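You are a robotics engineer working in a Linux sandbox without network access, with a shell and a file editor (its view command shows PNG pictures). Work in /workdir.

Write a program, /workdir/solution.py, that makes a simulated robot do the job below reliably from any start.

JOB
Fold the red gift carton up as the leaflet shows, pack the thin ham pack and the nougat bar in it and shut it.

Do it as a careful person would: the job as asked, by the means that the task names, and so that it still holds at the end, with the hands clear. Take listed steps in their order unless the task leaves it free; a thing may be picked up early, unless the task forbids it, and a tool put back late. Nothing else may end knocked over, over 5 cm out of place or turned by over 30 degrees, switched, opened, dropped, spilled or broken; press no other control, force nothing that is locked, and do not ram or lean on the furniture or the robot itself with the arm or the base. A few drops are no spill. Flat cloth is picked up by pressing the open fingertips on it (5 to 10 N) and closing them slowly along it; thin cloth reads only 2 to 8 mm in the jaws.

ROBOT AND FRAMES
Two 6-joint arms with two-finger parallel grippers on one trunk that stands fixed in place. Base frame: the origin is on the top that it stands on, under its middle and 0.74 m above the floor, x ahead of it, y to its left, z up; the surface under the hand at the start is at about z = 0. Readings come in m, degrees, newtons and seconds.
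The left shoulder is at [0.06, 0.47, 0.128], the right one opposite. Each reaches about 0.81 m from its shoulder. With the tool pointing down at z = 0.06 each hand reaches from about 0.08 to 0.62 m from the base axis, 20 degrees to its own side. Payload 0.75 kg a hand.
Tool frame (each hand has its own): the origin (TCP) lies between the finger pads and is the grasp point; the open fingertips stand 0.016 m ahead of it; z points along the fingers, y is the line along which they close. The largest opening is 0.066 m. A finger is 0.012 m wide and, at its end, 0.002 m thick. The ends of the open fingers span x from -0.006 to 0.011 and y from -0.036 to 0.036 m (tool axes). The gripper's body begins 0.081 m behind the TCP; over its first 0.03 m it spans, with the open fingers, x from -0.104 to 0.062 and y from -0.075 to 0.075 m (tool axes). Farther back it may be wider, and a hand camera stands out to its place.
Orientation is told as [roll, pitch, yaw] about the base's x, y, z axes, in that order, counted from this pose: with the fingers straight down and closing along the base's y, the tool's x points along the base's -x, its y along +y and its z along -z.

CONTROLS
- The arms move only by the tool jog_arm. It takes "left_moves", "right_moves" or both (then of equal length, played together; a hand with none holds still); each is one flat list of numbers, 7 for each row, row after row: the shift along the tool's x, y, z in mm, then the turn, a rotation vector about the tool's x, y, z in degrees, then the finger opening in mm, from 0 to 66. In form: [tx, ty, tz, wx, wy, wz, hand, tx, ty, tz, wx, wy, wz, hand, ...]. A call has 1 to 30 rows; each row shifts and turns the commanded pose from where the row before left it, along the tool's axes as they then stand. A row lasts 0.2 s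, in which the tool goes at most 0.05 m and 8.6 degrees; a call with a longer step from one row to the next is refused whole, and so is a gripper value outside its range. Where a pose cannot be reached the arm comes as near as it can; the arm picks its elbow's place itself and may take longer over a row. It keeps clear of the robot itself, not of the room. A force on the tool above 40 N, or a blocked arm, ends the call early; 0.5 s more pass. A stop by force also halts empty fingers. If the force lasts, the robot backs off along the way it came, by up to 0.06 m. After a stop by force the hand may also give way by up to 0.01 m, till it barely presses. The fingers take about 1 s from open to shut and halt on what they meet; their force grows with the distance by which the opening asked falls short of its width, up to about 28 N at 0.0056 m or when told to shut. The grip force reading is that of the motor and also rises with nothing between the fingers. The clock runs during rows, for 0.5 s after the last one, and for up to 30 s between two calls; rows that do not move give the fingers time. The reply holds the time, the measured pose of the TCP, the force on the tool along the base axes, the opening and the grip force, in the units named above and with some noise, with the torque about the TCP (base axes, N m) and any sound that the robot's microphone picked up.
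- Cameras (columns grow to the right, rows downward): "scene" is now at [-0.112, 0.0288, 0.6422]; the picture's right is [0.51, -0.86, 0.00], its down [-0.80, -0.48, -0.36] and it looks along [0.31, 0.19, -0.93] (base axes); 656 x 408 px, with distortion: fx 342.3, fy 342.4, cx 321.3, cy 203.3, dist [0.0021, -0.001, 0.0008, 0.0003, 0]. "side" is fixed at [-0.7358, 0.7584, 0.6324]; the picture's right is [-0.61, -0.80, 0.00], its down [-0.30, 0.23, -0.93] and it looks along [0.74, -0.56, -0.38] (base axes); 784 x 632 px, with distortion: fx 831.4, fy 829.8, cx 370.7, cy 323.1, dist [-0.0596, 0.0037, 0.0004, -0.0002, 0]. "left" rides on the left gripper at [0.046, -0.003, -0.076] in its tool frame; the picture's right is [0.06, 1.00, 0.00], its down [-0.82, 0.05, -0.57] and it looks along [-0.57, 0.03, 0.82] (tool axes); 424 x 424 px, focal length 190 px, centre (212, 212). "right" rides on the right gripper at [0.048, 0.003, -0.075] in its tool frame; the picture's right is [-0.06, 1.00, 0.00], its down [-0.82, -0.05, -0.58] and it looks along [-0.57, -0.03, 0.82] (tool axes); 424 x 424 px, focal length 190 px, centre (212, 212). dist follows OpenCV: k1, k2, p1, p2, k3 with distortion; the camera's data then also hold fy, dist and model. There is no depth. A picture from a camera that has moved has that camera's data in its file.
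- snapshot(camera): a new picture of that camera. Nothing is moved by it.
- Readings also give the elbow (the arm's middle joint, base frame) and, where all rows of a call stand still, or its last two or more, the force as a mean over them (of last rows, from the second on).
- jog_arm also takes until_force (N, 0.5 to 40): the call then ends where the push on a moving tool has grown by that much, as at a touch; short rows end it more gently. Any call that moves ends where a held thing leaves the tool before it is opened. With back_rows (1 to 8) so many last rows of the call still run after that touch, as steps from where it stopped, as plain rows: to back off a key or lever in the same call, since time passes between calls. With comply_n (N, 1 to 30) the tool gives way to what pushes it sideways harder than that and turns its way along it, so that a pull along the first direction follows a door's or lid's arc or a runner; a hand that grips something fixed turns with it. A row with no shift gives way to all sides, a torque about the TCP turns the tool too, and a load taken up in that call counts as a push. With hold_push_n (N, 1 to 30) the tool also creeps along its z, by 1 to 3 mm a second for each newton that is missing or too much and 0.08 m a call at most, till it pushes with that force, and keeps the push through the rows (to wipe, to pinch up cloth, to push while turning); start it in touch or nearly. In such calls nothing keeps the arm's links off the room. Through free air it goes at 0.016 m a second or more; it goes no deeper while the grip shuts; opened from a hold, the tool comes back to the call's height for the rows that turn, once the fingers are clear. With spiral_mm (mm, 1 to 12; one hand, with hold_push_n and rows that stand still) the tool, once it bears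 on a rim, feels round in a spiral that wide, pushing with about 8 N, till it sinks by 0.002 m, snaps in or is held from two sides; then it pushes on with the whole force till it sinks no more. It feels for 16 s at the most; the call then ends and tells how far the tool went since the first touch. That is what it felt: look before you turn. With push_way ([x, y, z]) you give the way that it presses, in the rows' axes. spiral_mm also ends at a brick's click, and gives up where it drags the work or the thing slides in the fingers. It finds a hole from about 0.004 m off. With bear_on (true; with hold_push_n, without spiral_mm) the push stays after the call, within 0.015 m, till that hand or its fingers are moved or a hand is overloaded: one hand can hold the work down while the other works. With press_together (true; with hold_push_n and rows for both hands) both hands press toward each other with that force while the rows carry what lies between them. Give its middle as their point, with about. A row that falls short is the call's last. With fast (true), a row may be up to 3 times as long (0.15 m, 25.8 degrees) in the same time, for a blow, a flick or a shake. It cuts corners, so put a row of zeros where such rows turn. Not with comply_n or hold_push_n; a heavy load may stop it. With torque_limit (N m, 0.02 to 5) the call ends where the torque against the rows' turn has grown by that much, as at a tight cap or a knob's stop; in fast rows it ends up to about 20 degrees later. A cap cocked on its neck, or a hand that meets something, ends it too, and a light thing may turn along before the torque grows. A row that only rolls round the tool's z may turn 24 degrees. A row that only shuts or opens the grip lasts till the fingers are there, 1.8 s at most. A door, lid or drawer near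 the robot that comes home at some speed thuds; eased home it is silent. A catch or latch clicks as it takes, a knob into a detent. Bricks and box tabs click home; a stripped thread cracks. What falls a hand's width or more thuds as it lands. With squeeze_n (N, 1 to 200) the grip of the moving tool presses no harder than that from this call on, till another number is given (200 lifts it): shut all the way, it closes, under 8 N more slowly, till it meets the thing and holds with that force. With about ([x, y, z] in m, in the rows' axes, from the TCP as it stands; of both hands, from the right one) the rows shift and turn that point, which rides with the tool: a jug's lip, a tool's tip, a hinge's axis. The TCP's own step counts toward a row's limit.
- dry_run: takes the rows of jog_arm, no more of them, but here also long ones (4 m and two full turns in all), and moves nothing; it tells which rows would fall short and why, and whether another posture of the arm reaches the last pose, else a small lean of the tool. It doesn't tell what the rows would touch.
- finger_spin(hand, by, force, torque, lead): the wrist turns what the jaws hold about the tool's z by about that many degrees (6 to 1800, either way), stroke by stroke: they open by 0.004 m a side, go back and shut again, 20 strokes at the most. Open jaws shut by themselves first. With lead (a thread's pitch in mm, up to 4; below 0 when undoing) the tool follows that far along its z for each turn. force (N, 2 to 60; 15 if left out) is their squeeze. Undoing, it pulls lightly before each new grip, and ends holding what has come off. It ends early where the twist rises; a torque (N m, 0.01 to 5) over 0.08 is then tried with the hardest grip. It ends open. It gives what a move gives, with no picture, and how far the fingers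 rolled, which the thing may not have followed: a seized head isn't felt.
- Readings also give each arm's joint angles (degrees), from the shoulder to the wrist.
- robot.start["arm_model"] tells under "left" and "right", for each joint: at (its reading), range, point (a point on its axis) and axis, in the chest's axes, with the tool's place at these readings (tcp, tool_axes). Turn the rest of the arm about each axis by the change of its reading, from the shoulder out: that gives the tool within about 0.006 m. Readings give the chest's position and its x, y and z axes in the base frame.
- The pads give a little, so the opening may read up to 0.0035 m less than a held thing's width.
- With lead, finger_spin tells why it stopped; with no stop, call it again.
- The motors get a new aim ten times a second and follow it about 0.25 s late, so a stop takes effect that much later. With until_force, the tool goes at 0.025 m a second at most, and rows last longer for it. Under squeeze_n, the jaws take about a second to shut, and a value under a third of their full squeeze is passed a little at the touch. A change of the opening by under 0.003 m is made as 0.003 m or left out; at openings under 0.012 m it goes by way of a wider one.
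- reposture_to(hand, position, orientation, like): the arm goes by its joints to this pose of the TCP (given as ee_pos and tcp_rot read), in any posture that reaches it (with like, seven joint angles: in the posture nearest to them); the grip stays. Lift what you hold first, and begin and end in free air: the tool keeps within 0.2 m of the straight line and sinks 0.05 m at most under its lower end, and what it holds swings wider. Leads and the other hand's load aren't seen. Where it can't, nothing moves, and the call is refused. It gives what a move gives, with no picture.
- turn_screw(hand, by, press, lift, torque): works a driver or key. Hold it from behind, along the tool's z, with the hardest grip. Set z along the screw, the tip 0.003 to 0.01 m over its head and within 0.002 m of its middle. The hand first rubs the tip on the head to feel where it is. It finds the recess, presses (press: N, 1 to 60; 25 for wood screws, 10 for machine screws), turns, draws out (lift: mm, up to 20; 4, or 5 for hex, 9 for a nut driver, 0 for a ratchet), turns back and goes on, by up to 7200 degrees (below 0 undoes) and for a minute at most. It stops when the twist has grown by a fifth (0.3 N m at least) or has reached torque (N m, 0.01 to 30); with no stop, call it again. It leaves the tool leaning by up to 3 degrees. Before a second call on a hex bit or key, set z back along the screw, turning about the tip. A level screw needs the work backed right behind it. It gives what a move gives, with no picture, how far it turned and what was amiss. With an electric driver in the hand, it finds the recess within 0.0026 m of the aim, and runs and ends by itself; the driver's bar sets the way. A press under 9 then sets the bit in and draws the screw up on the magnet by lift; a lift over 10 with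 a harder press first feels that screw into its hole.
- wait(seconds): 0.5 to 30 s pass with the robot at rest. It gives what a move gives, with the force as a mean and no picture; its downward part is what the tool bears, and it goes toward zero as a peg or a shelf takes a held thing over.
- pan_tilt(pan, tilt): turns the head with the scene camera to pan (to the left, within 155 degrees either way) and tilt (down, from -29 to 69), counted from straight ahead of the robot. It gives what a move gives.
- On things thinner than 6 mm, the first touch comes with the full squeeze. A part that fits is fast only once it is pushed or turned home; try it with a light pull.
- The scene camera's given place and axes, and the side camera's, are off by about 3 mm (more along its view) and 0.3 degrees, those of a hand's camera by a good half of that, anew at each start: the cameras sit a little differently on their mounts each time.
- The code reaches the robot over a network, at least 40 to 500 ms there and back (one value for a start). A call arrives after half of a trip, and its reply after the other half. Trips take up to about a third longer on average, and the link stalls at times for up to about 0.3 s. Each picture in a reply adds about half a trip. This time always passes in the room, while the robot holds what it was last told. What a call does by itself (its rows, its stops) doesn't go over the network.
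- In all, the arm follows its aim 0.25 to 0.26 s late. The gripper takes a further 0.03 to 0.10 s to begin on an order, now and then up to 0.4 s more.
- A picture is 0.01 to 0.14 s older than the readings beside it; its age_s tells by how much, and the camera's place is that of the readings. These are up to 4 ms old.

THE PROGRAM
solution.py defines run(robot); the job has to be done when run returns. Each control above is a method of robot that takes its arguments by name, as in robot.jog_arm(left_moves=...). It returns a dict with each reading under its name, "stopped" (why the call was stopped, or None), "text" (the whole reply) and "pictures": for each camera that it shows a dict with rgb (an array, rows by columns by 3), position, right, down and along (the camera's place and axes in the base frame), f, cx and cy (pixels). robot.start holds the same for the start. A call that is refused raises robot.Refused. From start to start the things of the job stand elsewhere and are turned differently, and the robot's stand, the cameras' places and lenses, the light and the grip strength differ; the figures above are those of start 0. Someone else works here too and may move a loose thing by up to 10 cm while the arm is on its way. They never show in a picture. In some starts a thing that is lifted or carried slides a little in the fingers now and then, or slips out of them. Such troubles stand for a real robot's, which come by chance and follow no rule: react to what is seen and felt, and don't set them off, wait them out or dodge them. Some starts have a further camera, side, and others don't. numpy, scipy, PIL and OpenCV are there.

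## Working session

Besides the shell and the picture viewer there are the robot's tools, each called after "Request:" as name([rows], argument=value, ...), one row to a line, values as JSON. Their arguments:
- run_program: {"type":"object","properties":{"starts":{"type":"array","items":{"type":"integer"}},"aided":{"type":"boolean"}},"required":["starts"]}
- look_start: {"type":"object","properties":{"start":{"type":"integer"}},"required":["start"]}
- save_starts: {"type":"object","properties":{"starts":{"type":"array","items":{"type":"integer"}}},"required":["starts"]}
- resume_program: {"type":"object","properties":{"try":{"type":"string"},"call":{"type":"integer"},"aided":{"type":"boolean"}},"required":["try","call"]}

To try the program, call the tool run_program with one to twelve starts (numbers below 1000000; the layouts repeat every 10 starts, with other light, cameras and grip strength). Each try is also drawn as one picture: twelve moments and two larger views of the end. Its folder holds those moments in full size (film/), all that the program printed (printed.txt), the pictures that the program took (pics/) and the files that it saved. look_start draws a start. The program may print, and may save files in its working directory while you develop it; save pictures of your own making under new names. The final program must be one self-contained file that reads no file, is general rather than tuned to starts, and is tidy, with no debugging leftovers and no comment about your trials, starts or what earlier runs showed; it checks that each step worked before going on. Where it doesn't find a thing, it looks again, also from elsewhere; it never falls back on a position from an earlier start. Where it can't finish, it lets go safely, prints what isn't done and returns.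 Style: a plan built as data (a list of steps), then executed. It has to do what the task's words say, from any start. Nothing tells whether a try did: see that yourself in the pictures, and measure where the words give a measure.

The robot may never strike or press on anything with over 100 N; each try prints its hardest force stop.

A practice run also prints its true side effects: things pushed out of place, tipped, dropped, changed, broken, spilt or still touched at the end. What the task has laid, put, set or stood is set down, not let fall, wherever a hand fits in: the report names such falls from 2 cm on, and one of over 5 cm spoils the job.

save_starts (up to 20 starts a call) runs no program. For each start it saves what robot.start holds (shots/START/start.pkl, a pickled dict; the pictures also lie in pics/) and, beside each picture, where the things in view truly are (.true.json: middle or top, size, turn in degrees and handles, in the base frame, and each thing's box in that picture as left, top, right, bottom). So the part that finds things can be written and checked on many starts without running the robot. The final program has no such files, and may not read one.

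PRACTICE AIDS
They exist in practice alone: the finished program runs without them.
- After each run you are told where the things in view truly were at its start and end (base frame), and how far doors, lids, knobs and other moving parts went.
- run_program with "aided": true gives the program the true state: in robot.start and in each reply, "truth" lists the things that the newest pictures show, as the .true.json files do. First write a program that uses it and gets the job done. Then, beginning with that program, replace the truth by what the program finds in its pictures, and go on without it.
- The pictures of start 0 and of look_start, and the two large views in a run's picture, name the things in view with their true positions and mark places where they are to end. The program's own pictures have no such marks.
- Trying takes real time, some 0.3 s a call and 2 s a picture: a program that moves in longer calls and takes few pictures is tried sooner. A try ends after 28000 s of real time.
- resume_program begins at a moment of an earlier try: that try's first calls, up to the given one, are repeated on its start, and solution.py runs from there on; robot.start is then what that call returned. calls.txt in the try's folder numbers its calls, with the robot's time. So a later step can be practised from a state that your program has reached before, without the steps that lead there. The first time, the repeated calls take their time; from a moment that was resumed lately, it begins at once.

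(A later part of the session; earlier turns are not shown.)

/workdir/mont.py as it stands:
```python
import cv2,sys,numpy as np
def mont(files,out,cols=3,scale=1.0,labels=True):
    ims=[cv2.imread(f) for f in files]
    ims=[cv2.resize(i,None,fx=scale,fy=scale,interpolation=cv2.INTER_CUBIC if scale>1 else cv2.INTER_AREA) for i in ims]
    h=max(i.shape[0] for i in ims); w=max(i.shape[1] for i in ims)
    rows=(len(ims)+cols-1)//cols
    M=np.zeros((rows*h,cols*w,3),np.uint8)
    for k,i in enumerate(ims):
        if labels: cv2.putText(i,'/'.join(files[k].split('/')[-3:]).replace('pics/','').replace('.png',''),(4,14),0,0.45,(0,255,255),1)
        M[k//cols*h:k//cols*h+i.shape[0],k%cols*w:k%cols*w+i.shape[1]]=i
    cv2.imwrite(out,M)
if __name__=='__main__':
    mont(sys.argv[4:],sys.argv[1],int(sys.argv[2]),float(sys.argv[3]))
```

View /workdir/v/a.png

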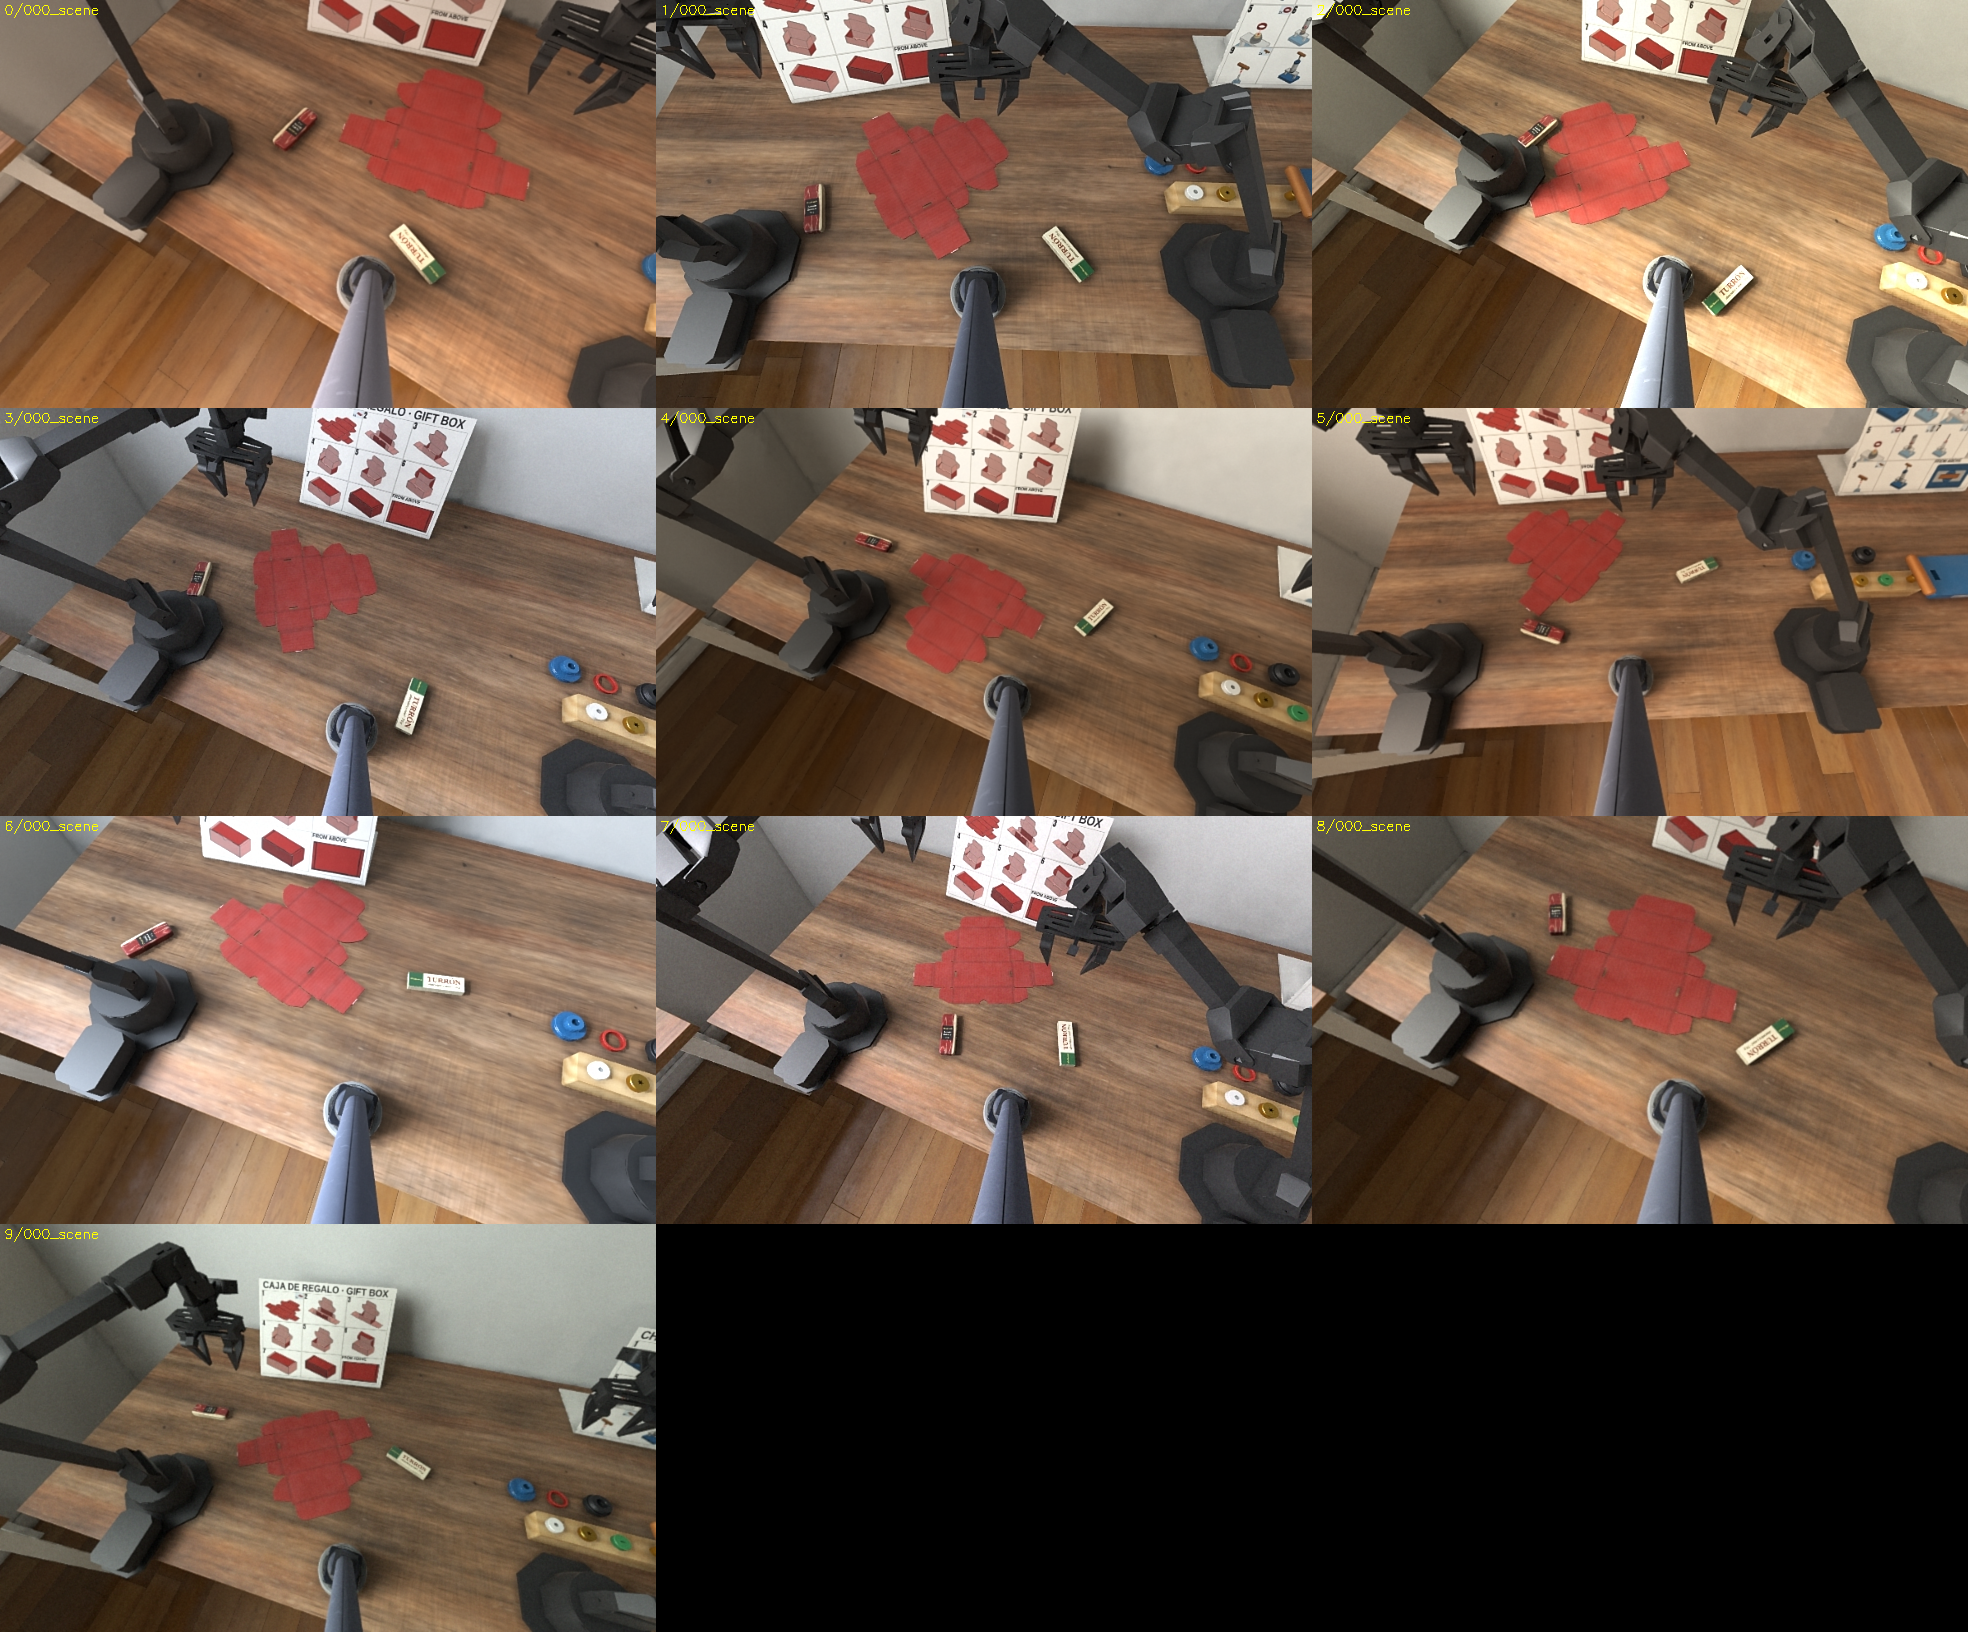

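View /workdir/v/b.png

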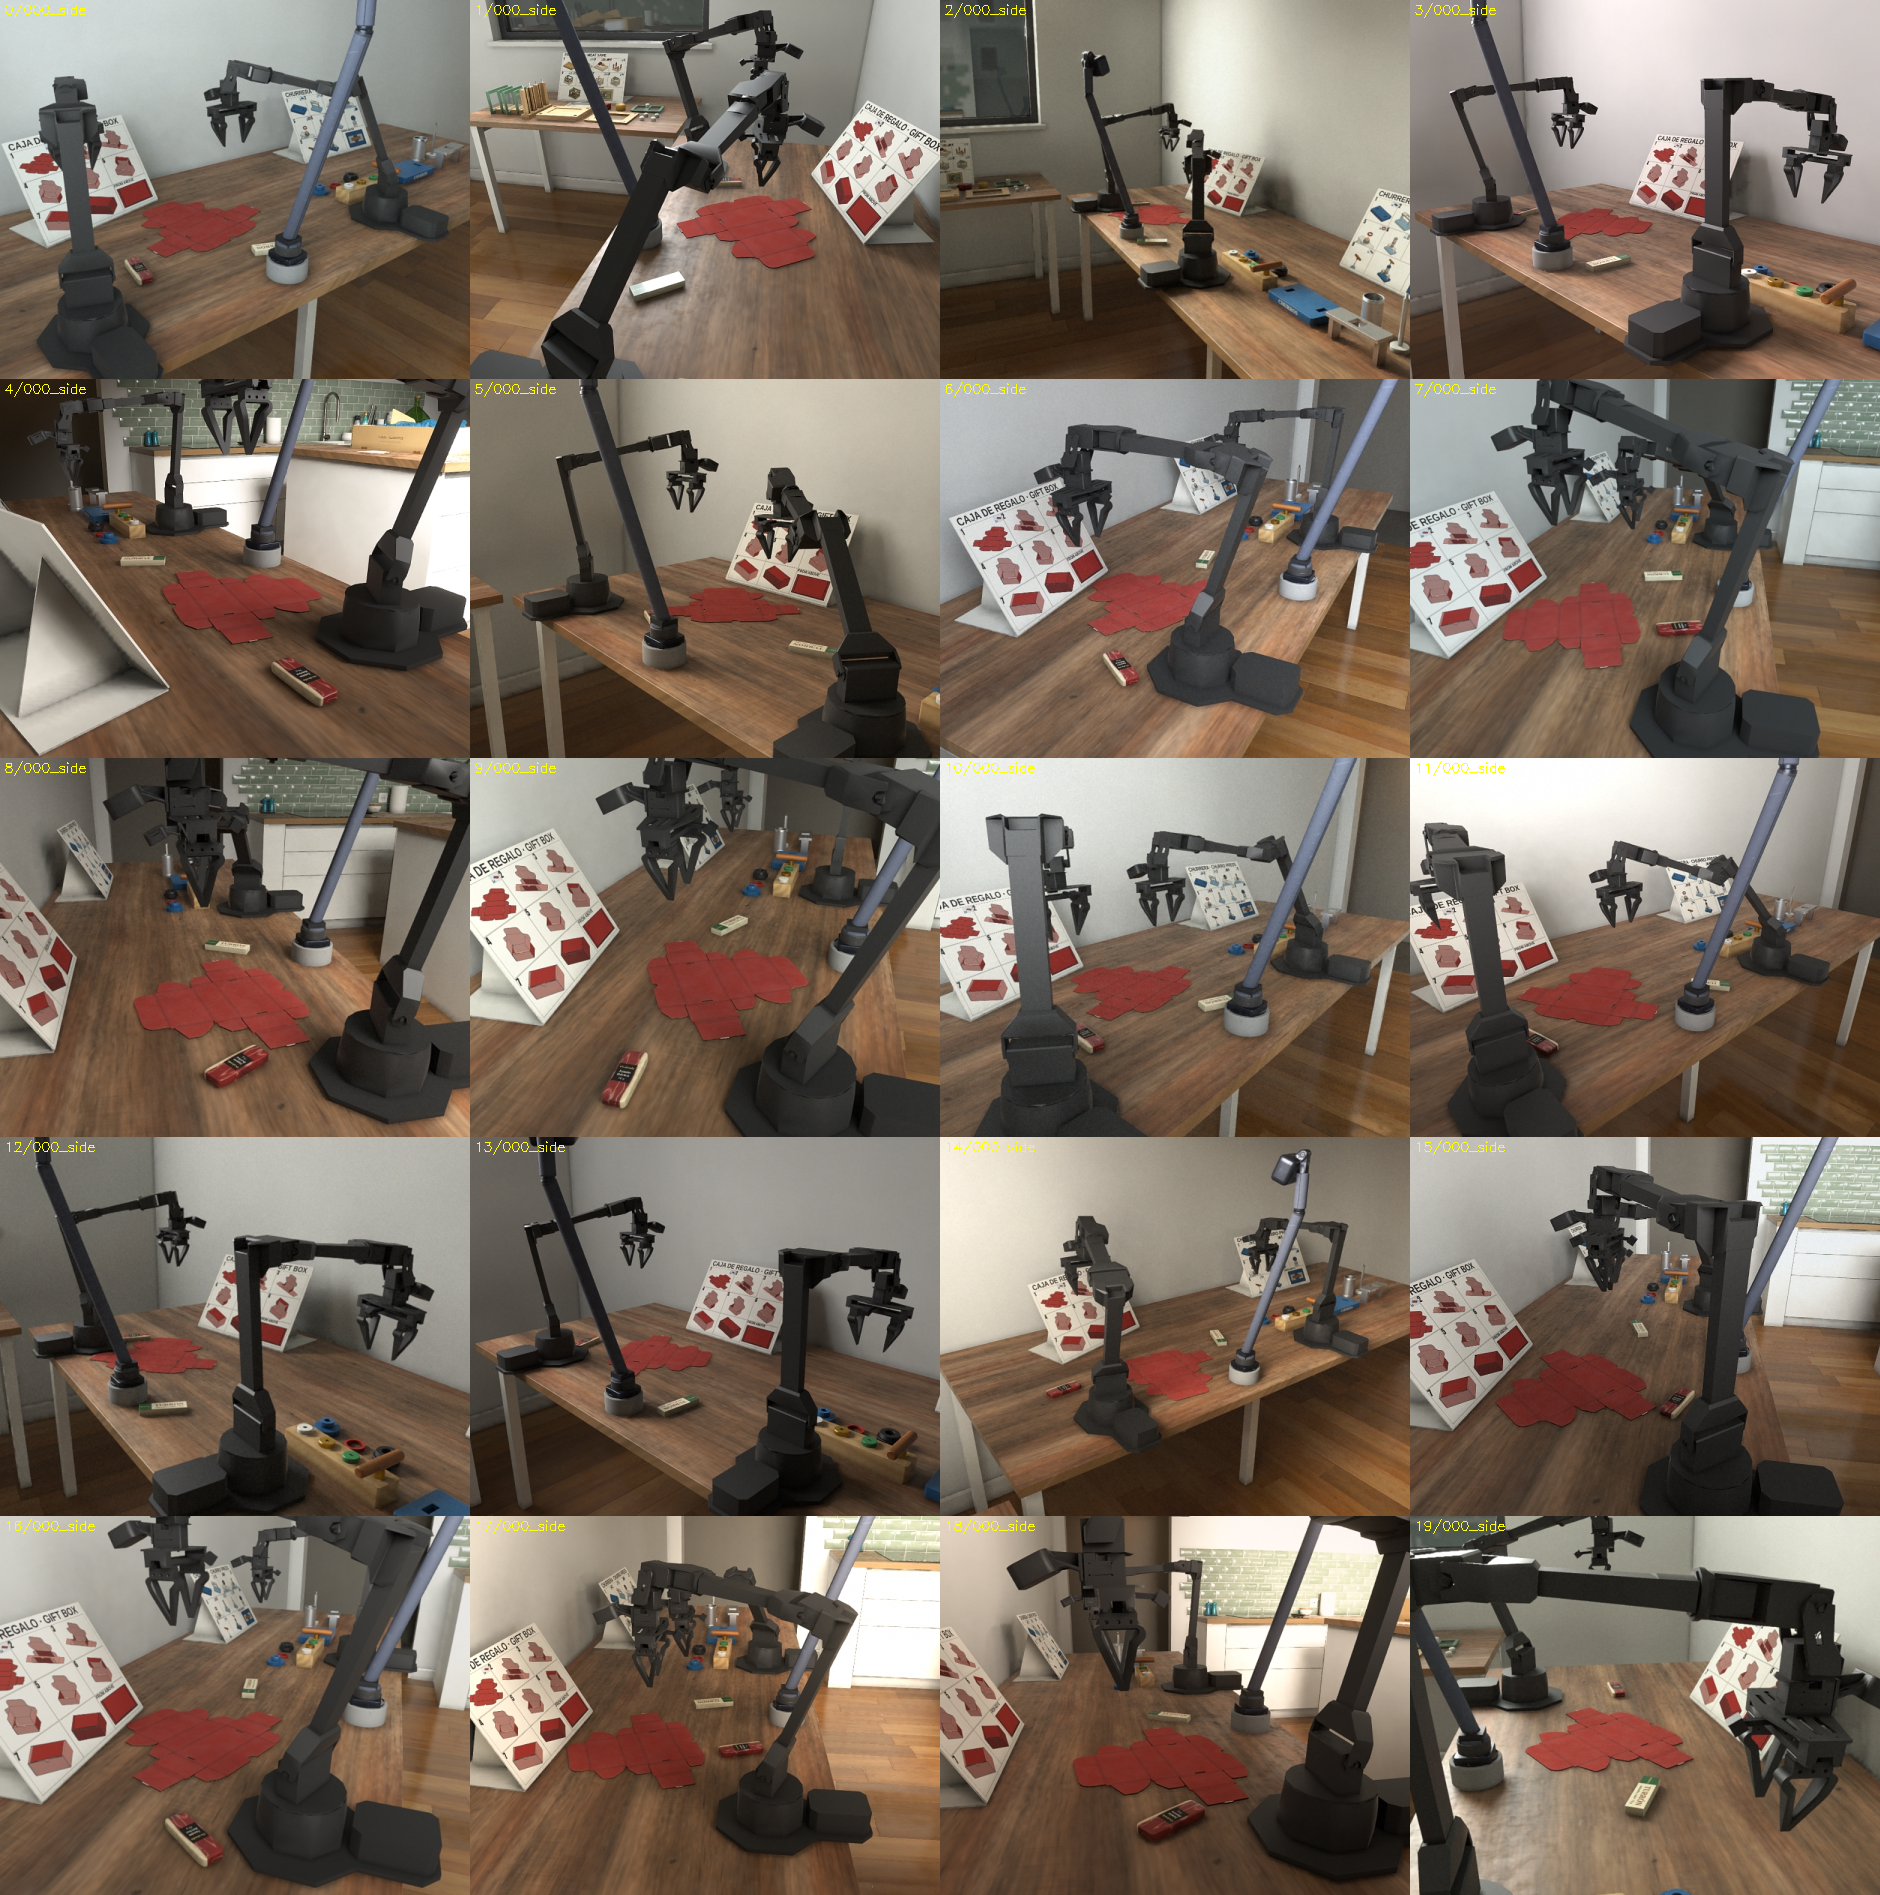

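```bash
cd /workdir; python3 - <<'E'
import json,numpy as np
d={}
for s in range(20):
  for c in ['scene','left','right','side']:
    T=json.load(open(f'shots/{s}/pics/000_{c}.true.json'))['things']
    ca=[t for t in T if t['name']=='red gift carton']
    if not ca: continue
    ca=ca[0]
    bw=[t for t in T if t['name']=='red gift carton back wall']
    y=np.radians(ca['yaw']); R=np.array([[np.cos(y),np.sin(y),0],[-np.sin(y),np.cos(y),0],[0,0,1]])
    for t in T:
        if t['name'].startswith('red gift'):
            e=d.setdefault(t['name'],{})
            for k in ['centre','pivot','top']:
                if k in t: e.setdefault(k,[]).append(R@(np.array(t[k])-ca['centre'])*1000)
            if 'handles' in t: e.setdefault('h',[]).append(R@(np.array(t['handles'][0])-ca['centre'])*1000)
            if 'axis' in t: e.setdefault('axis',[]).append(R@np.array(t['axis']))
            if 'shut_open' in t: e.setdefault('so',[]).append(t['shut_open'])
for n,e in d.items(): print(n,{k:np.round(np.mean(v,0),1).tolist() for k,v in e.items()})
E
cat > solution.py <<'E'
import numpy as np, cv2
from scipy.spatial.transform import Rotation as Rot
R0=np.diag([-1.,1,-1])
def rpy2R(r): return Rot.from_euler('xyz',r,degrees=True).as_matrix()@R0
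def run(robot):
    s=robot.start
    print(s['text'])
    r=robot.reposture_to(hand='left',position=[0.43,0.27,0.27],orientation=[0,-25,10])
    print(r['text']); print(r.keys())
    r=robot.snapshot(camera='left'); print(r['text'])
    r=robot.reposture_to(hand='right',position=[0.3,-0.3,0.25],orientation=[0,0,0])
    print(r['text'])
    r=robot.reposture_to(hand='left',position=[0.30,0.4,0.25],orientation=[0,0,0])
    r=robot.pan_tilt(pan=15,tilt=35); print(r['text']); print(r['pictures'].keys())
    r=robot.snapshot(camera='scene')
    for p in ([0.36,0.1,0.10],[0.45,0.1,0.10],[0.36,0.15,0.05],[0.36,0.0,0.16]):
        r=robot.reposture_to(hand='left',position=p,orientation=[0,30,0])
        print(r['text'])
        r=robot.snapshot(camera='left')
    r=robot.jog_arm(left_moves=[0,0,-10,0,0,0,66]*2); print(r['text']); print(r['pictures'].keys())
    r=robot.jog_arm(left_moves=[0,0,0,0,0,0,0]*6); print(r['text']); print(r['pictures'].keys())
    r=robot.dry_run(left_moves=[0,600,0,0,0,0,0]); print(r)
E
```

```text
red gift carton {'centre': [0.0, 0.0, 0.0]}
red gift carton inside {'top': [0.1, 4.1, 1.0]}
red gift carton right outer wall {'centre': [112.5, 0.3, 0.0], 'pivot': [86.0, 0.1, 0.0], 'axis': [-0.0, -1.0, 0.0], 'so': [90.0, 0.0]}
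red gift carton right wall top {'centre': [142.5, 0.1, 0.0], 'pivot': [138.9, 0.1, 0.0], 'axis': [-0.0, -1.0, 0.0], 'so': [90.0, 0.0]}
red gift carton right inner wall {'centre': [171.5, -0.1, 0.0], 'pivot': [145.6, 0.1, 0.0], 'h': [189.8, 0.2, 0.0], 'axis': [-0.0, -1.0, 0.0], 'so': [90.0, 0.0]}
red gift carton right back ear {'centre': [101.0, 68.4, 0.0], 'pivot': [82.3, 70.8, 0.0], 'h': [113.9, 64.9, 0.0], 'axis': [-0.0, -1.0, 0.0], 'so': [90.0, 0.0]}
red gift carton right front ear {'centre': [101.1, -68.1, 0.0], 'pivot': [82.8, -70.7, 0.0], 'h': [114.0, -64.7, 0.0], 'axis': [-0.0, -1.0, 0.0], 'so': [90.0, 0.0]}
red gift carton back wall {'centre': [0.2, 70.0, 0.0], 'pivot': [0.6, 43.5, 0.0], 'axis': [1.0, 0.0, 0.0], 'so': [90.0, 0.0]}
red gift carton front wall {'centre': [0.5, -69.8, 0.0], 'pivot': [0.3, -43.5, 0.0], 'axis': [-1.0, -0.0, 0.0], 'so': [90.0, 0.0]}
red gift carton right lid wing {'centre': [93.4, 138.3, 0.0], 'pivot': [74.4, 136.7, 0.0], 'h': [110.3, 146.7, 0.0], 'axis': [0.0, -1.0, 0.0], 'so': [90.0, 0.0]}
red gift carton lid {'centre': [-0.1, 138.7, 0.0], 'pivot': [-0.0, 96.5, 0.0], 'axis': [1.0, 0.0, 0.0], 'so': [90.0, 0.0]}
red gift carton left inner wall {'centre': [-171.2, -0.4, 0.0], 'pivot': [-145.2, -0.4, 0.0], 'h': [-189.3, -0.6, 0.0], 'axis': [-0.0, 1.0, 0.0], 'so': [90.0, 0.0]}
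red gift carton left lid wing {'centre': [-92.9, 138.1, 0.0], 'pivot': [-74.1, 136.7, 0.0], 'h': [-110.1, 146.5, 0.0], 'axis': [-0.0, 1.0, 0.0], 'so': [90.0, 0.0]}
red gift carton tuck flap {'centre': [-0.1, 203.1, 0.0], 'pivot': [0.4, 180.3, 0.0], 'h': [0.2, 218.5, 0.0], 'axis': [1.0, 0.0, 0.0], 'so': [90.0, 0.0]}
red gift carton left back ear {'centre': [-100.8, 68.2, 0.0], 'pivot': [-82.4, 70.6, 0.0], 'h': [-113.6, 64.4, 0.0], 'axis': [-0.0, 1.0, 0.0], 'so': [90.0, 0.0]}
red gift carton left front ear {'centre': [-100.5, -68.4, 0.0], 'pivot': [-81.9, -70.7, 0.0], 'h': [-113.1, -64.8, 0.0], 'axis': [-0.0, 1.0, 0.0], 'so': [90.0, 0.0]}
red gift carton left outer wall {'centre': [-112.2, -0.3, 0.0], 'pivot': [-85.6, -0.0, 0.0], 'axis': [-0.0, 1.0, 0.0], 'so': [90.0, 0.0]}
red gift carton left wall top {'centre': [-142.0, -0.3, 0.0], 'pivot': [-138.5, -0.3, 0.0], 'axis': [-0.0, 1.0, 0.0], 'so': [90.0, 0.0]}
```

Request:
run_program(starts=[0], aided=true)

```text
start 0: the program crashed; ended at 10 s after 9 calls; force stops 0; side effects: none; picture: runs/002_start0/film.png
truly, at the start (base frame, m): red gift carton middle [0.316, 0.006, 0.002], turned -80.0 degrees; thin ham pack middle [0.217, 0.285, 0.009], turned -9.0 degrees; red gift carton inside top [0.32, 0.006, 0.003], turned -80.0 degrees; nougat bar middle [0.104, -0.055, 0.008], turned 67.0 degrees; red gift carton right outer wall middle [0.336, -0.105, 0.002], turned to -0.0 degrees (shut 90.0, open 0.0); red gift carton right wall top middle [0.341, -0.135, 0.002], turned to -0.0 degrees (shut 90.0, open 0.0); red gift carton right inner wall middle [0.346, -0.163, 0.002], turned to -0.0 degrees (shut 90.0, open 0.0); red gift carton right back ear middle [0.401, -0.082, 0.002],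 turned to 0.0 degrees (shut 90.0, open 0.0); red gift carton right front ear middle [0.267, -0.106, 0.002], turned to -0.0 degrees (shut 90.0, open 0.0); red gift carton back wall middle [0.385, 0.018, 0.002], turned to -0.0 degrees (shut 90.0, open 0.0); red gift carton front wall middle [0.247, -0.007, 0.002], turned to 0.0 degrees (shut 90.0, open 0.0); gift box leaflet middle [0.626, 0.24, 0.133], turned -75.0 degrees; red gift carton right lid wing middle [0.469, -0.062, 0.002], turned to 0.0 degrees (shut 90.0, open 0.0); red gift carton lid middle [0.452, 0.03, 0.002], turned to -0.0 degrees (shut 90.0, open 0.0); red gift carton left inner wall middle [0.286, 0.174, 0.002], turned to -0.0 degrees (shut 90.0, open 0.0); red gift carton left lid wing middle [0.435, 0.122, 0.002], turned to 0.0 degrees (shut 90.0, open 0.0)
truly, at the end (base frame, m): red gift carton middle [0.316, 0.006, 0.002], turned -80.0 degrees; thin ham pack middle [0.217, 0.285, 0.009], turned -9.0 degrees; red gift carton inside top [0.32, 0.006, 0.003], turned -80.0 degrees; nougat bar middle [0.104, -0.055, 0.008], turned 67.0 degrees; red gift carton left back ear middle [0.365, 0.117, 0.002], turned to 0.0 degrees (shut 90.0, open 0.0); red gift carton left outer wall middle [0.296, 0.116, 0.002], turned to -0.0 degrees (shut 90.0, open 0.0); red gift carton left lid wing middle [0.435, 0.122, 0.002], turned to 0.0 degrees (shut 90.0, open 0.0); red gift carton left wall top middle [0.291, 0.146, 0.002], turned to -0.0 degrees (shut 90.0, open 0.0); red gift carton back wall middle [0.385, 0.018, 0.002], turned to -0.0 degrees (shut 90.0, open 0.0); red gift carton left inner wall middle [0.286, 0.174, 0.002], turned to -0.0 degrees (shut 90.0, open 0.0); red gift carton lid middle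 [0.452, 0.03, 0.002], turned to -0.0 degrees (shut 90.0, open 0.0); red gift carton left front ear middle [0.231, 0.093, 0.002], turned to -0.0 degrees (shut 90.0, open 0.0); red gift carton front wall middle [0.247, -0.007, 0.002], turned to 0.0 degrees (shut 90.0, open 0.0); red gift carton tuck flap middle [0.516, 0.042, 0.002], turned to -0.0 degrees (shut 90.0, open 0.0); red gift carton right back ear middle [0.401, -0.082, 0.002], turned to 0.0 degrees (shut 90.0, open 0.0); red gift carton right lid wing middle [0.469, -0.062, 0.002], turned to 0.0 degrees (shut 90.0, open 0.0)
truly, parts that move: red gift carton right outer wall turns from 90 (shut) to 0 (open) degrees: -0 at the start, -0 to -0 on the way, -0 at the end; red gift carton right wall top turns from 90 (shut) to 0 (open) degrees: -0 at the start, -0 to -0 on the way, -0 at the end; red gift carton right inner wall turns from 90 (shut) to 0 (open) degrees: -0 at the start, -0 to -0 on the way, -0 at the end; red gift carton right back ear turns from 90 (shut) to 0 (open) degrees: 0 at the start, 0 to 0 on the way, 0 at the end; red gift carton right front ear turns from 90 (shut) to 0 (open) degrees: -0 at the start, -0 to -0 on the way, -0 at the end; red gift carton back wall turns from 90 (shut) to 0 (open) degrees: -0 at the start, -0 to -0 on the way, -0 at the end; red gift carton front wall turns from 90 (shut) to 0 (open) degrees: 0 at the start, 0 to 0 on the way, 0 at the end; red gift carton right lid wing turns from 90 (shut) to 0 (open) degrees: 0 at the start, 0 to 0 on the way, 0 at the end
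[0.3005, -0.2975, 0.2452]
right_tcp_rot: [-0.7, 0.9, 0.0]
right_wrist_force: [3.0, 2.3, 1.7]
right_wrist_torque: [-0.03, 0.01, -0.06]
right_gripper_width: 0.0661
right_gripper_force: 0.1
right_joint angles: [35.7, -11.2, 0.0, 99.1, 0.0, 93.3, 35.6]
right_elbow: [0.0601, -0.47, 0.4341]
chest position: [0.0, -0.0002, 0.1281]
chest axes: [[1.0, 0.0, 0.0], [0.0, 1.0, 0.0], [0.0, 0.0, 1.0]]
head pan, tilt: [30.9, 68.8]
time_s: 6.5
left_ee_pos: [0.3015, 0.3989, 0.2457]
left_tcp_rot: [0.5, 0.8, 0.0]
left_wrist_force: [2.7, -1.6, 0.7]
left_wrist_torque: [-0.02, 0.01, 0.06]
left_gripper_width: 0.0661
left_gripper_force: 0.0
left_joint angles: [16.6, -19.7, 0.0, 106.8, -0.2, 93.8, 16.5]
left_elbow: [0.017, 0.4831, 0.431]
right_ee_pos: [0.3, -0.2982, 0.2444]
right_tcp_rot: [-0.7, 0.9, 0.1]
right_wrist_force: [2.5, 1.4, 1.5]
right_wrist_torque: [-0.03, 0.02, -0.05]
right_gripper_width: 0.0661
right_gripper_force: 0.0
right_joint angles: [35.6, -11.3, 0.0, 99.4, 0.0, 93.1, 35.5]
right_elbow: [0.0601, -0.47, 0.4341]
chest position: [0.0, -0.0002, 0.1281]
chest axes: [[1.0, 0.0, 0.0], [0.0, 1.0, 0.0], [0.0, 0.0, 1.0]]
head pan, tilt: [15.1, 35.0]
dict_keys([])
time_s: 9.1
left_ee_pos: [0.3593, 0.1042, 0.0917]
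left_tcp_rot: [1.1, 30.9, 0.6]
left_wrist_force: [-4.1, 4.6, -0.9]
left_wrist_torque: [-0.02, 0.0, -0.04]
left_gripper_width: 0.0661
left_gripper_force: 0.2
left_joint angles: [42.5, 43.1, 0.0, 55.3, 20.4, 105.0, 44.0]
left_elbow: [0.243, 0.302, 0.3072]
right_ee_pos: [0.3001, -0.2986, 0.244]
right_tcp_rot: [-0.7, 0.9, 0.0]
right_wrist_force: [2.0, 2.5, 1.3]
right_wrist_torque: [-0.03, 0.01, -0.05]
right_gripper_width: 0.0661
right_gripper_force: 0.2
right_joint angles: [35.6, -11.3, 0.0, 99.4, 0.0, 93.1, 35.5]
right_elbow: [0.0589, -0.4699, 0.4338]
chest position: [0.0, -0.0002, 0.1281]
chest axes: [[1.0, 0.0, 0.0], [0.0, 1.0, 0.0], [0.0, 0.0, 1.0]]
head pan, tilt: [15.1, 35.0]
Traceback (most recent call last):
  File "solution.py", line 17, in run
    r=robot.reposture_to(hand='left',position=p,orientation=[0,30,0])
Refused: it found no way there; nothing moved
```

```bash
cd /workdir; ls runs/002_start0 runs/002_start0/pics runs/002_start0/film; cat runs/002_start0/calls.txt; head -40 runs/002_start0/printed.txt | tail -23; python3 -c "
import cv2,glob
f=sorted(glob.glob('runs/002_start0/pics/*left.png'))
a=cv2.imread(f[1]); a=cv2.rotate(a,cv2.ROTATE_180); cv2.imwrite('v/a.png',cv2.resize(a,None,fx=2.5,fy=2.5,interpolation=cv2.INTER_CUBIC))
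"
```

```text
runs/002_start0:
calls.txt
film
film.png
pics
printed.txt
solution.py

runs/002_start0/film:
00_0s.png
01_0s.png
02_6s.png
03_6s.png
04_6s.png
05_6s.png
06_7s.png
07_7s.png
08_7s.png
09_7s.png
10_10s.png
11_10s.png

runs/002_start0/pics:
000_left.json
000_left.png
000_right.json
000_right.png
000_scene.json
000_scene.png
000_side.json
000_side.png
002_left.json
002_left.png
007_scene.json
007_scene.png
009_left.json
009_left.png
1 1.2 s reposture_to
2 1.5 s snapshot
3 3.5 s reposture_to
4 4.9 s reposture_to
5 6.5 s pan_tilt
6 6.7 s snapshot
7 9.1 s reposture_to
8 9.3 s snapshot
chest position: [0.0, -0.0002, 0.1281]
chest axes: [[1.0, -0.0004, 0.0], [0.0004, 1.0, 0.0], [0.0, 0.0, 1.0]]
head pan, tilt: [30.9, 68.8]
time_s: 1.2
left_ee_pos: [0.432, 0.2699, 0.2583]
left_tcp_rot: [1.2, -23.4, 9.3]
left_wrist_force: [3.4, -2.0, 1.7]
left_wrist_torque: [0.02, 0.05, -0.02]
left_gripper_width: 0.0661
left_gripper_force: 0.1
left_joint angles: [36.4, 1.3, 0.0, 85.8, -17.8, 77.6, 47.4]
left_elbow: [0.113, 0.4311, 0.4271]
right_ee_pos: [0.3371, -0.1003, 0.245]
right_tcp_rot: [-0.9, 0.7, 0.3]
right_wrist_force: [0.6, 1.0, 1.2]
right_wrist_torque: [-0.04, 0.02, 0.02]
right_gripper_width: 0.0661
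right_gripper_force: 0.1
right_joint angles: [53.2, 23.3, 0.0, 54.3, 0.0, 103.6, 52.8]
right_elbow: [0.1641, -0.331, 0.3799]
chest position: [0.0, -0.0002, 0.1281]
chest axes: [[1.0, 0.0, 0.0], [0.0, 1.0, 0.0], [0.0, 0.0, 1.0]]
head pan, tilt: [30.9, 68.8]
```

View /workdir/v/a.png

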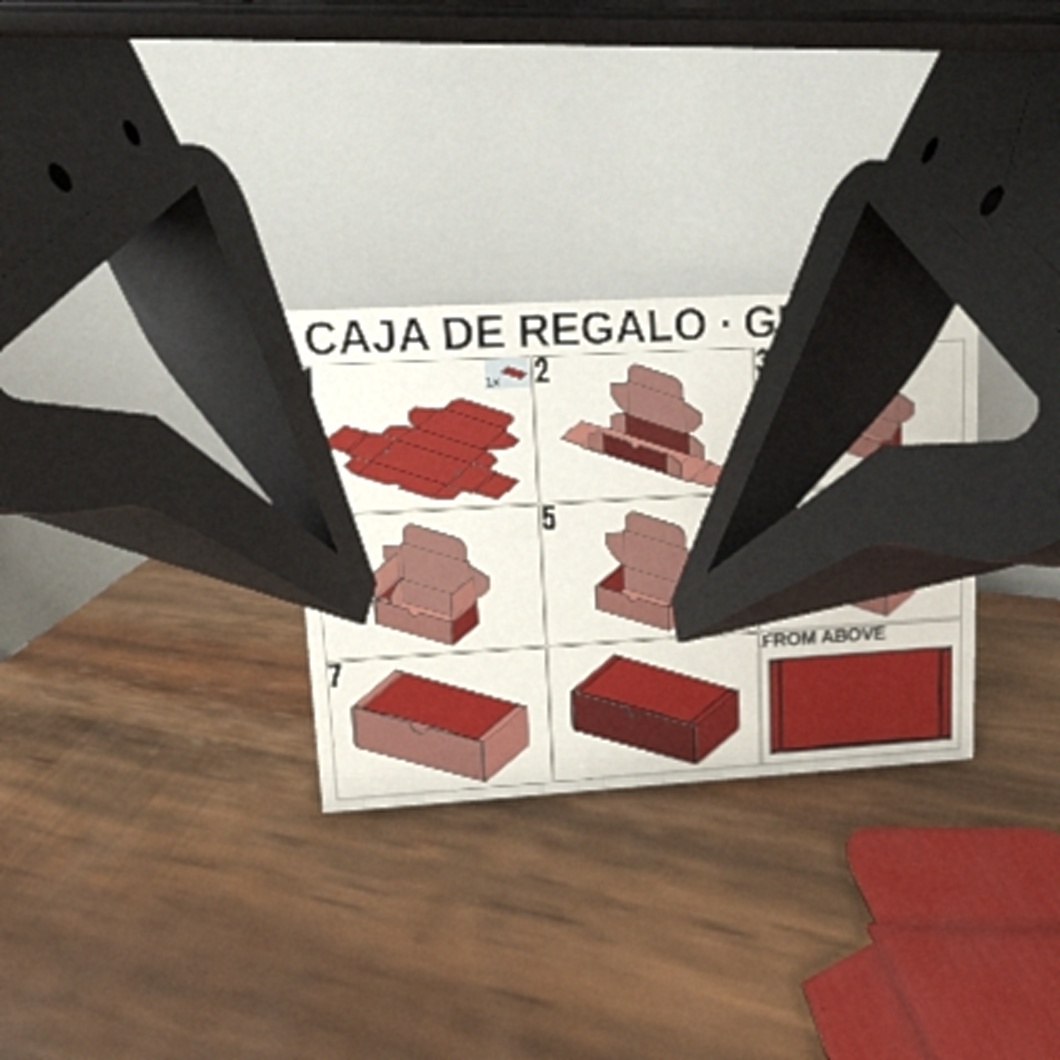

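```bash
cd /workdir
cat > dev.py <<'E'
import numpy as np, cv2, pickle, json, time
from scipy.spatial.transform import Rotation as Rot
np.set_printoptions(precision=1,suppress=True,linewidth=200)
R0=np.diag([-1.,1,-1])
def rpy2R(r): return Rot.from_euler('xyz',r,degrees=True).as_matrix()@R0
def R2rpy(R): return Rot.from_matrix(R@R0).as_euler('xyz',degrees=True)
def rv(v): return Rot.from_rotvec(np.radians(np.asarray(v,float))).as_matrix()
def logR(R): return np.degrees(Rot.from_matrix(R).as_rotvec())
def unit(v): v=np.asarray(v,float); return v/np.linalg.norm(v)
def frame(z,y=None,x=None):
    z=unit(z)
    if y is not None:
        y=unit(np.asarray(y,float)-z*np.dot(y,z)); x=np.cross(y,z)
    else:
        x=unit(np.asarray(x,float)-z*np.dot(x,z)); y=np.cross(z,x)
    return np.column_stack([x,y,z])
TIP=np.array([0.0,0,16.])
SHORT={'front wall':'F','back wall':'B','lid':'lid','tuck flap':'tuck'}
for s in ('left','right'):
    for n,k in (('front ear','fe'),('back ear','be'),('outer wall','o'),('wall top','t'),('inner wall','i'),('lid wing','w')): SHORT[s+' '+n]=s[0].upper()+k
class Dev:
    "mm and degrees; poses are of the fingertip centre (TCP + TIP)"
    def __init__(s,robot):
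        s.r=robot; s.last=robot.start; s.cmd={}; s.open={}; s.log=[]; s.T={}
        for h in ('left','right'):
            s.cmd[h]=s.meas(h); s.open[h]=66. if s.last[h+'_gripper_width']>0.06 else (0. if s.last[h+'_gripper_width']<0.01 else 1000*s.last[h+'_gripper_width'])
        s.take(robot.start)
    def take(s,r):
        if 'left_ee_pos' in r: s.last=r
        tr=r.get('truth')
        if tr:
            if isinstance(tr,dict): tr=tr.get('things',tr)
            for t in tr: s.T[t['name'].replace('red gift carton ','')]=t
        return r
    def meas(s,h):
        R=rpy2R(s.last[h+'_tcp_rot']); return np.array(s.last[h+'_ee_pos'])*1000+R@TIP,R
    def force(s,h): return np.array(s.last[h+'_wrist_force'])
    def show(s,tag,hs=('left','right')):
        o=f"{tag} t={s.last['time_s']}"
        for h in hs:
            p,R=s.meas(h); pc,Rc=s.cmd[h]
            o+=f" | {h[0]} p{p} e{p-pc} r{logR(R@Rc.T)} F{s.force(h)} w{1000*s.last[h+'_gripper_width']:.1f}"
        if s.last.get('stopped'): o+=' STOP '+str(s.last['stopped'])
        snd=[l for l in s.last['text'].split('\n') if not l.startswith(('left_','right_','chest','head','time_s'))]
        print(o,*snd)
    def snap(s,*cams):
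        out={}
        for c in cams:
            r=s.take(s.r.snapshot(camera=c)); out[c]=r['pictures'][c]
        return out
    def angles(s,tag='',cams=('scene',)):
        old=s.T; s.T={}
        p=s.snap(*cams)
        c=s.T.get('red gift carton')
        print('   ',tag,'ANG',' '.join(f"{SHORT[n]}={s.T[n]['now']:.0f}" for n in SHORT if n in s.T and abs(s.T[n]['now'])>0.5),'| unseen',','.join(SHORT[n] for n in SHORT if n not in s.T),'|',c and (c['centre'],c['yaw'],c['tilt']))
        s.T={**old,**s.T}
        return p
    def carton(s):
        c=s.T['red gift carton']; return np.array([c['centre'][0]*1000,c['centre'][1]*1000,0.]),rv([0,0,c['yaw']])
    def repo(s,h,p,R,**k):
        p=np.asarray(p,float)
        s.take(s.r.reposture_to(hand=h,position=list((p-R@TIP)/1000),orientation=list(R2rpy(R)),**k)); s.cmd[h]=(p,R)
    def path(s,h,way,step,turn):
        p0,Ra=s.cmd[h]; o0=s.open[h]; out=[]
        for w in way:
            p1=p0 if w[0] is None else np.asarray(w[0],float); Rb=Ra if len(w)<2 or w[1] is None else w[1]
            o1=o0 if len(w)<3 or w[2] is None else w[2]
            d=logR(Ra.T@Rb); n=max(1,int(np.ceil(max(np.linalg.norm(p1-p0)/step,np.linalg.norm(d)/turn)-1e-6)))
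            if len(w)>3: n=w[3]
            for i in range(1,n+1): out.append((p0+(p1-p0)*i/n,Ra@rv(d*i/n),o0+(o1-o0)*i/n if len(w)>3 else o1))
            p0,Ra,o0=p1,Rb,o1
        return out
    def go(s,left=None,right=None,step=35,turn=8,**k):
        P={h:s.path(h,w,step,turn) for h,w in (('left',left),('right',right)) if w}
        n=max(len(v) for v in P.values())
        for v in P.values(): v+=[v[-1]]*(n-len(v))
        for a in range(0,n,30):
            args={}
            for h,v in P.items():
                p,R=s.cmd[h]; rows=[]
                for p1,R1,o in v[a:a+30]:
                    rows+=[*(R.T@((p1-R1@TIP)-(p-R@TIP))),*logR(R.T@R1),o]; p,R=p1,R1
                args[h+'_moves']=[round(float(x),3) for x in rows]; s.cmd[h]=(p,R); s.open[h]=o
            r=s.take(s.r.jog_arm(**args,**k))
            if r['stopped']: break
        return r
def save(o,n):
    pickle.dump(o,open(n,'wb'))
E
cat > mk.sh <<'E'
#!/bin/bash
cat "$@" > solution.py
E
chmod +x mk.sh
cat > e1.py <<'E'
def run(robot):
    d=Dev(robot); print(type(robot.start['truth']), str(robot.start['truth'])[:300])
    d.repo('right',[300,-300,230],R0); d.show('repo')
    d.repo('left',[280,120,150],rpy2R([0,0,0])); d.show('repo')
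    for i in range(3):
        r=d.go(left=[(None,)]); d.show('zero',['left'])
    print(r['pictures'].keys())
    data=[]
    c,Rc=d.carton()
    def shot(h):
        p=d.snap(h); data.append((h,p[h],d.meas(h),d.last[h+'_joint angles'],d.open[h]))
    for h in ('left','right'):
        sg=1 if h=='left' else -1
        for p,r in (([280,100,150],[0,0,0]),([280,30,120],[0,15,0]),([330,0,120],[-25,0,0]),([300,0,100],[-30,10,-40]),([300,30,100],[-40,0,-90]),([330,60,80],[0,0,-60]),([300,60,60],[0,20,-60])):
            p=np.array(p)*[1,sg,1]; r=np.array(r)*[sg,1,sg]
            R=rv([r[0],0,0])@rv([0,0,r[2]])@rv([0,r[1],0])@R0
            d.go(**{h:[(p,R,0)]}); d.show('go',[h]); shot(h)
        d.go(**{h:[([300,300*sg,200],R0,66)]})
    d.take(robot.pan_tilt(pan=0,tilt=58))
    data.append(('scene',d.snap('scene')['scene']))
    save((data,d.T),'data.pkl')
E
./mk.sh dev.py e1.py
```

```text
(no output)
```

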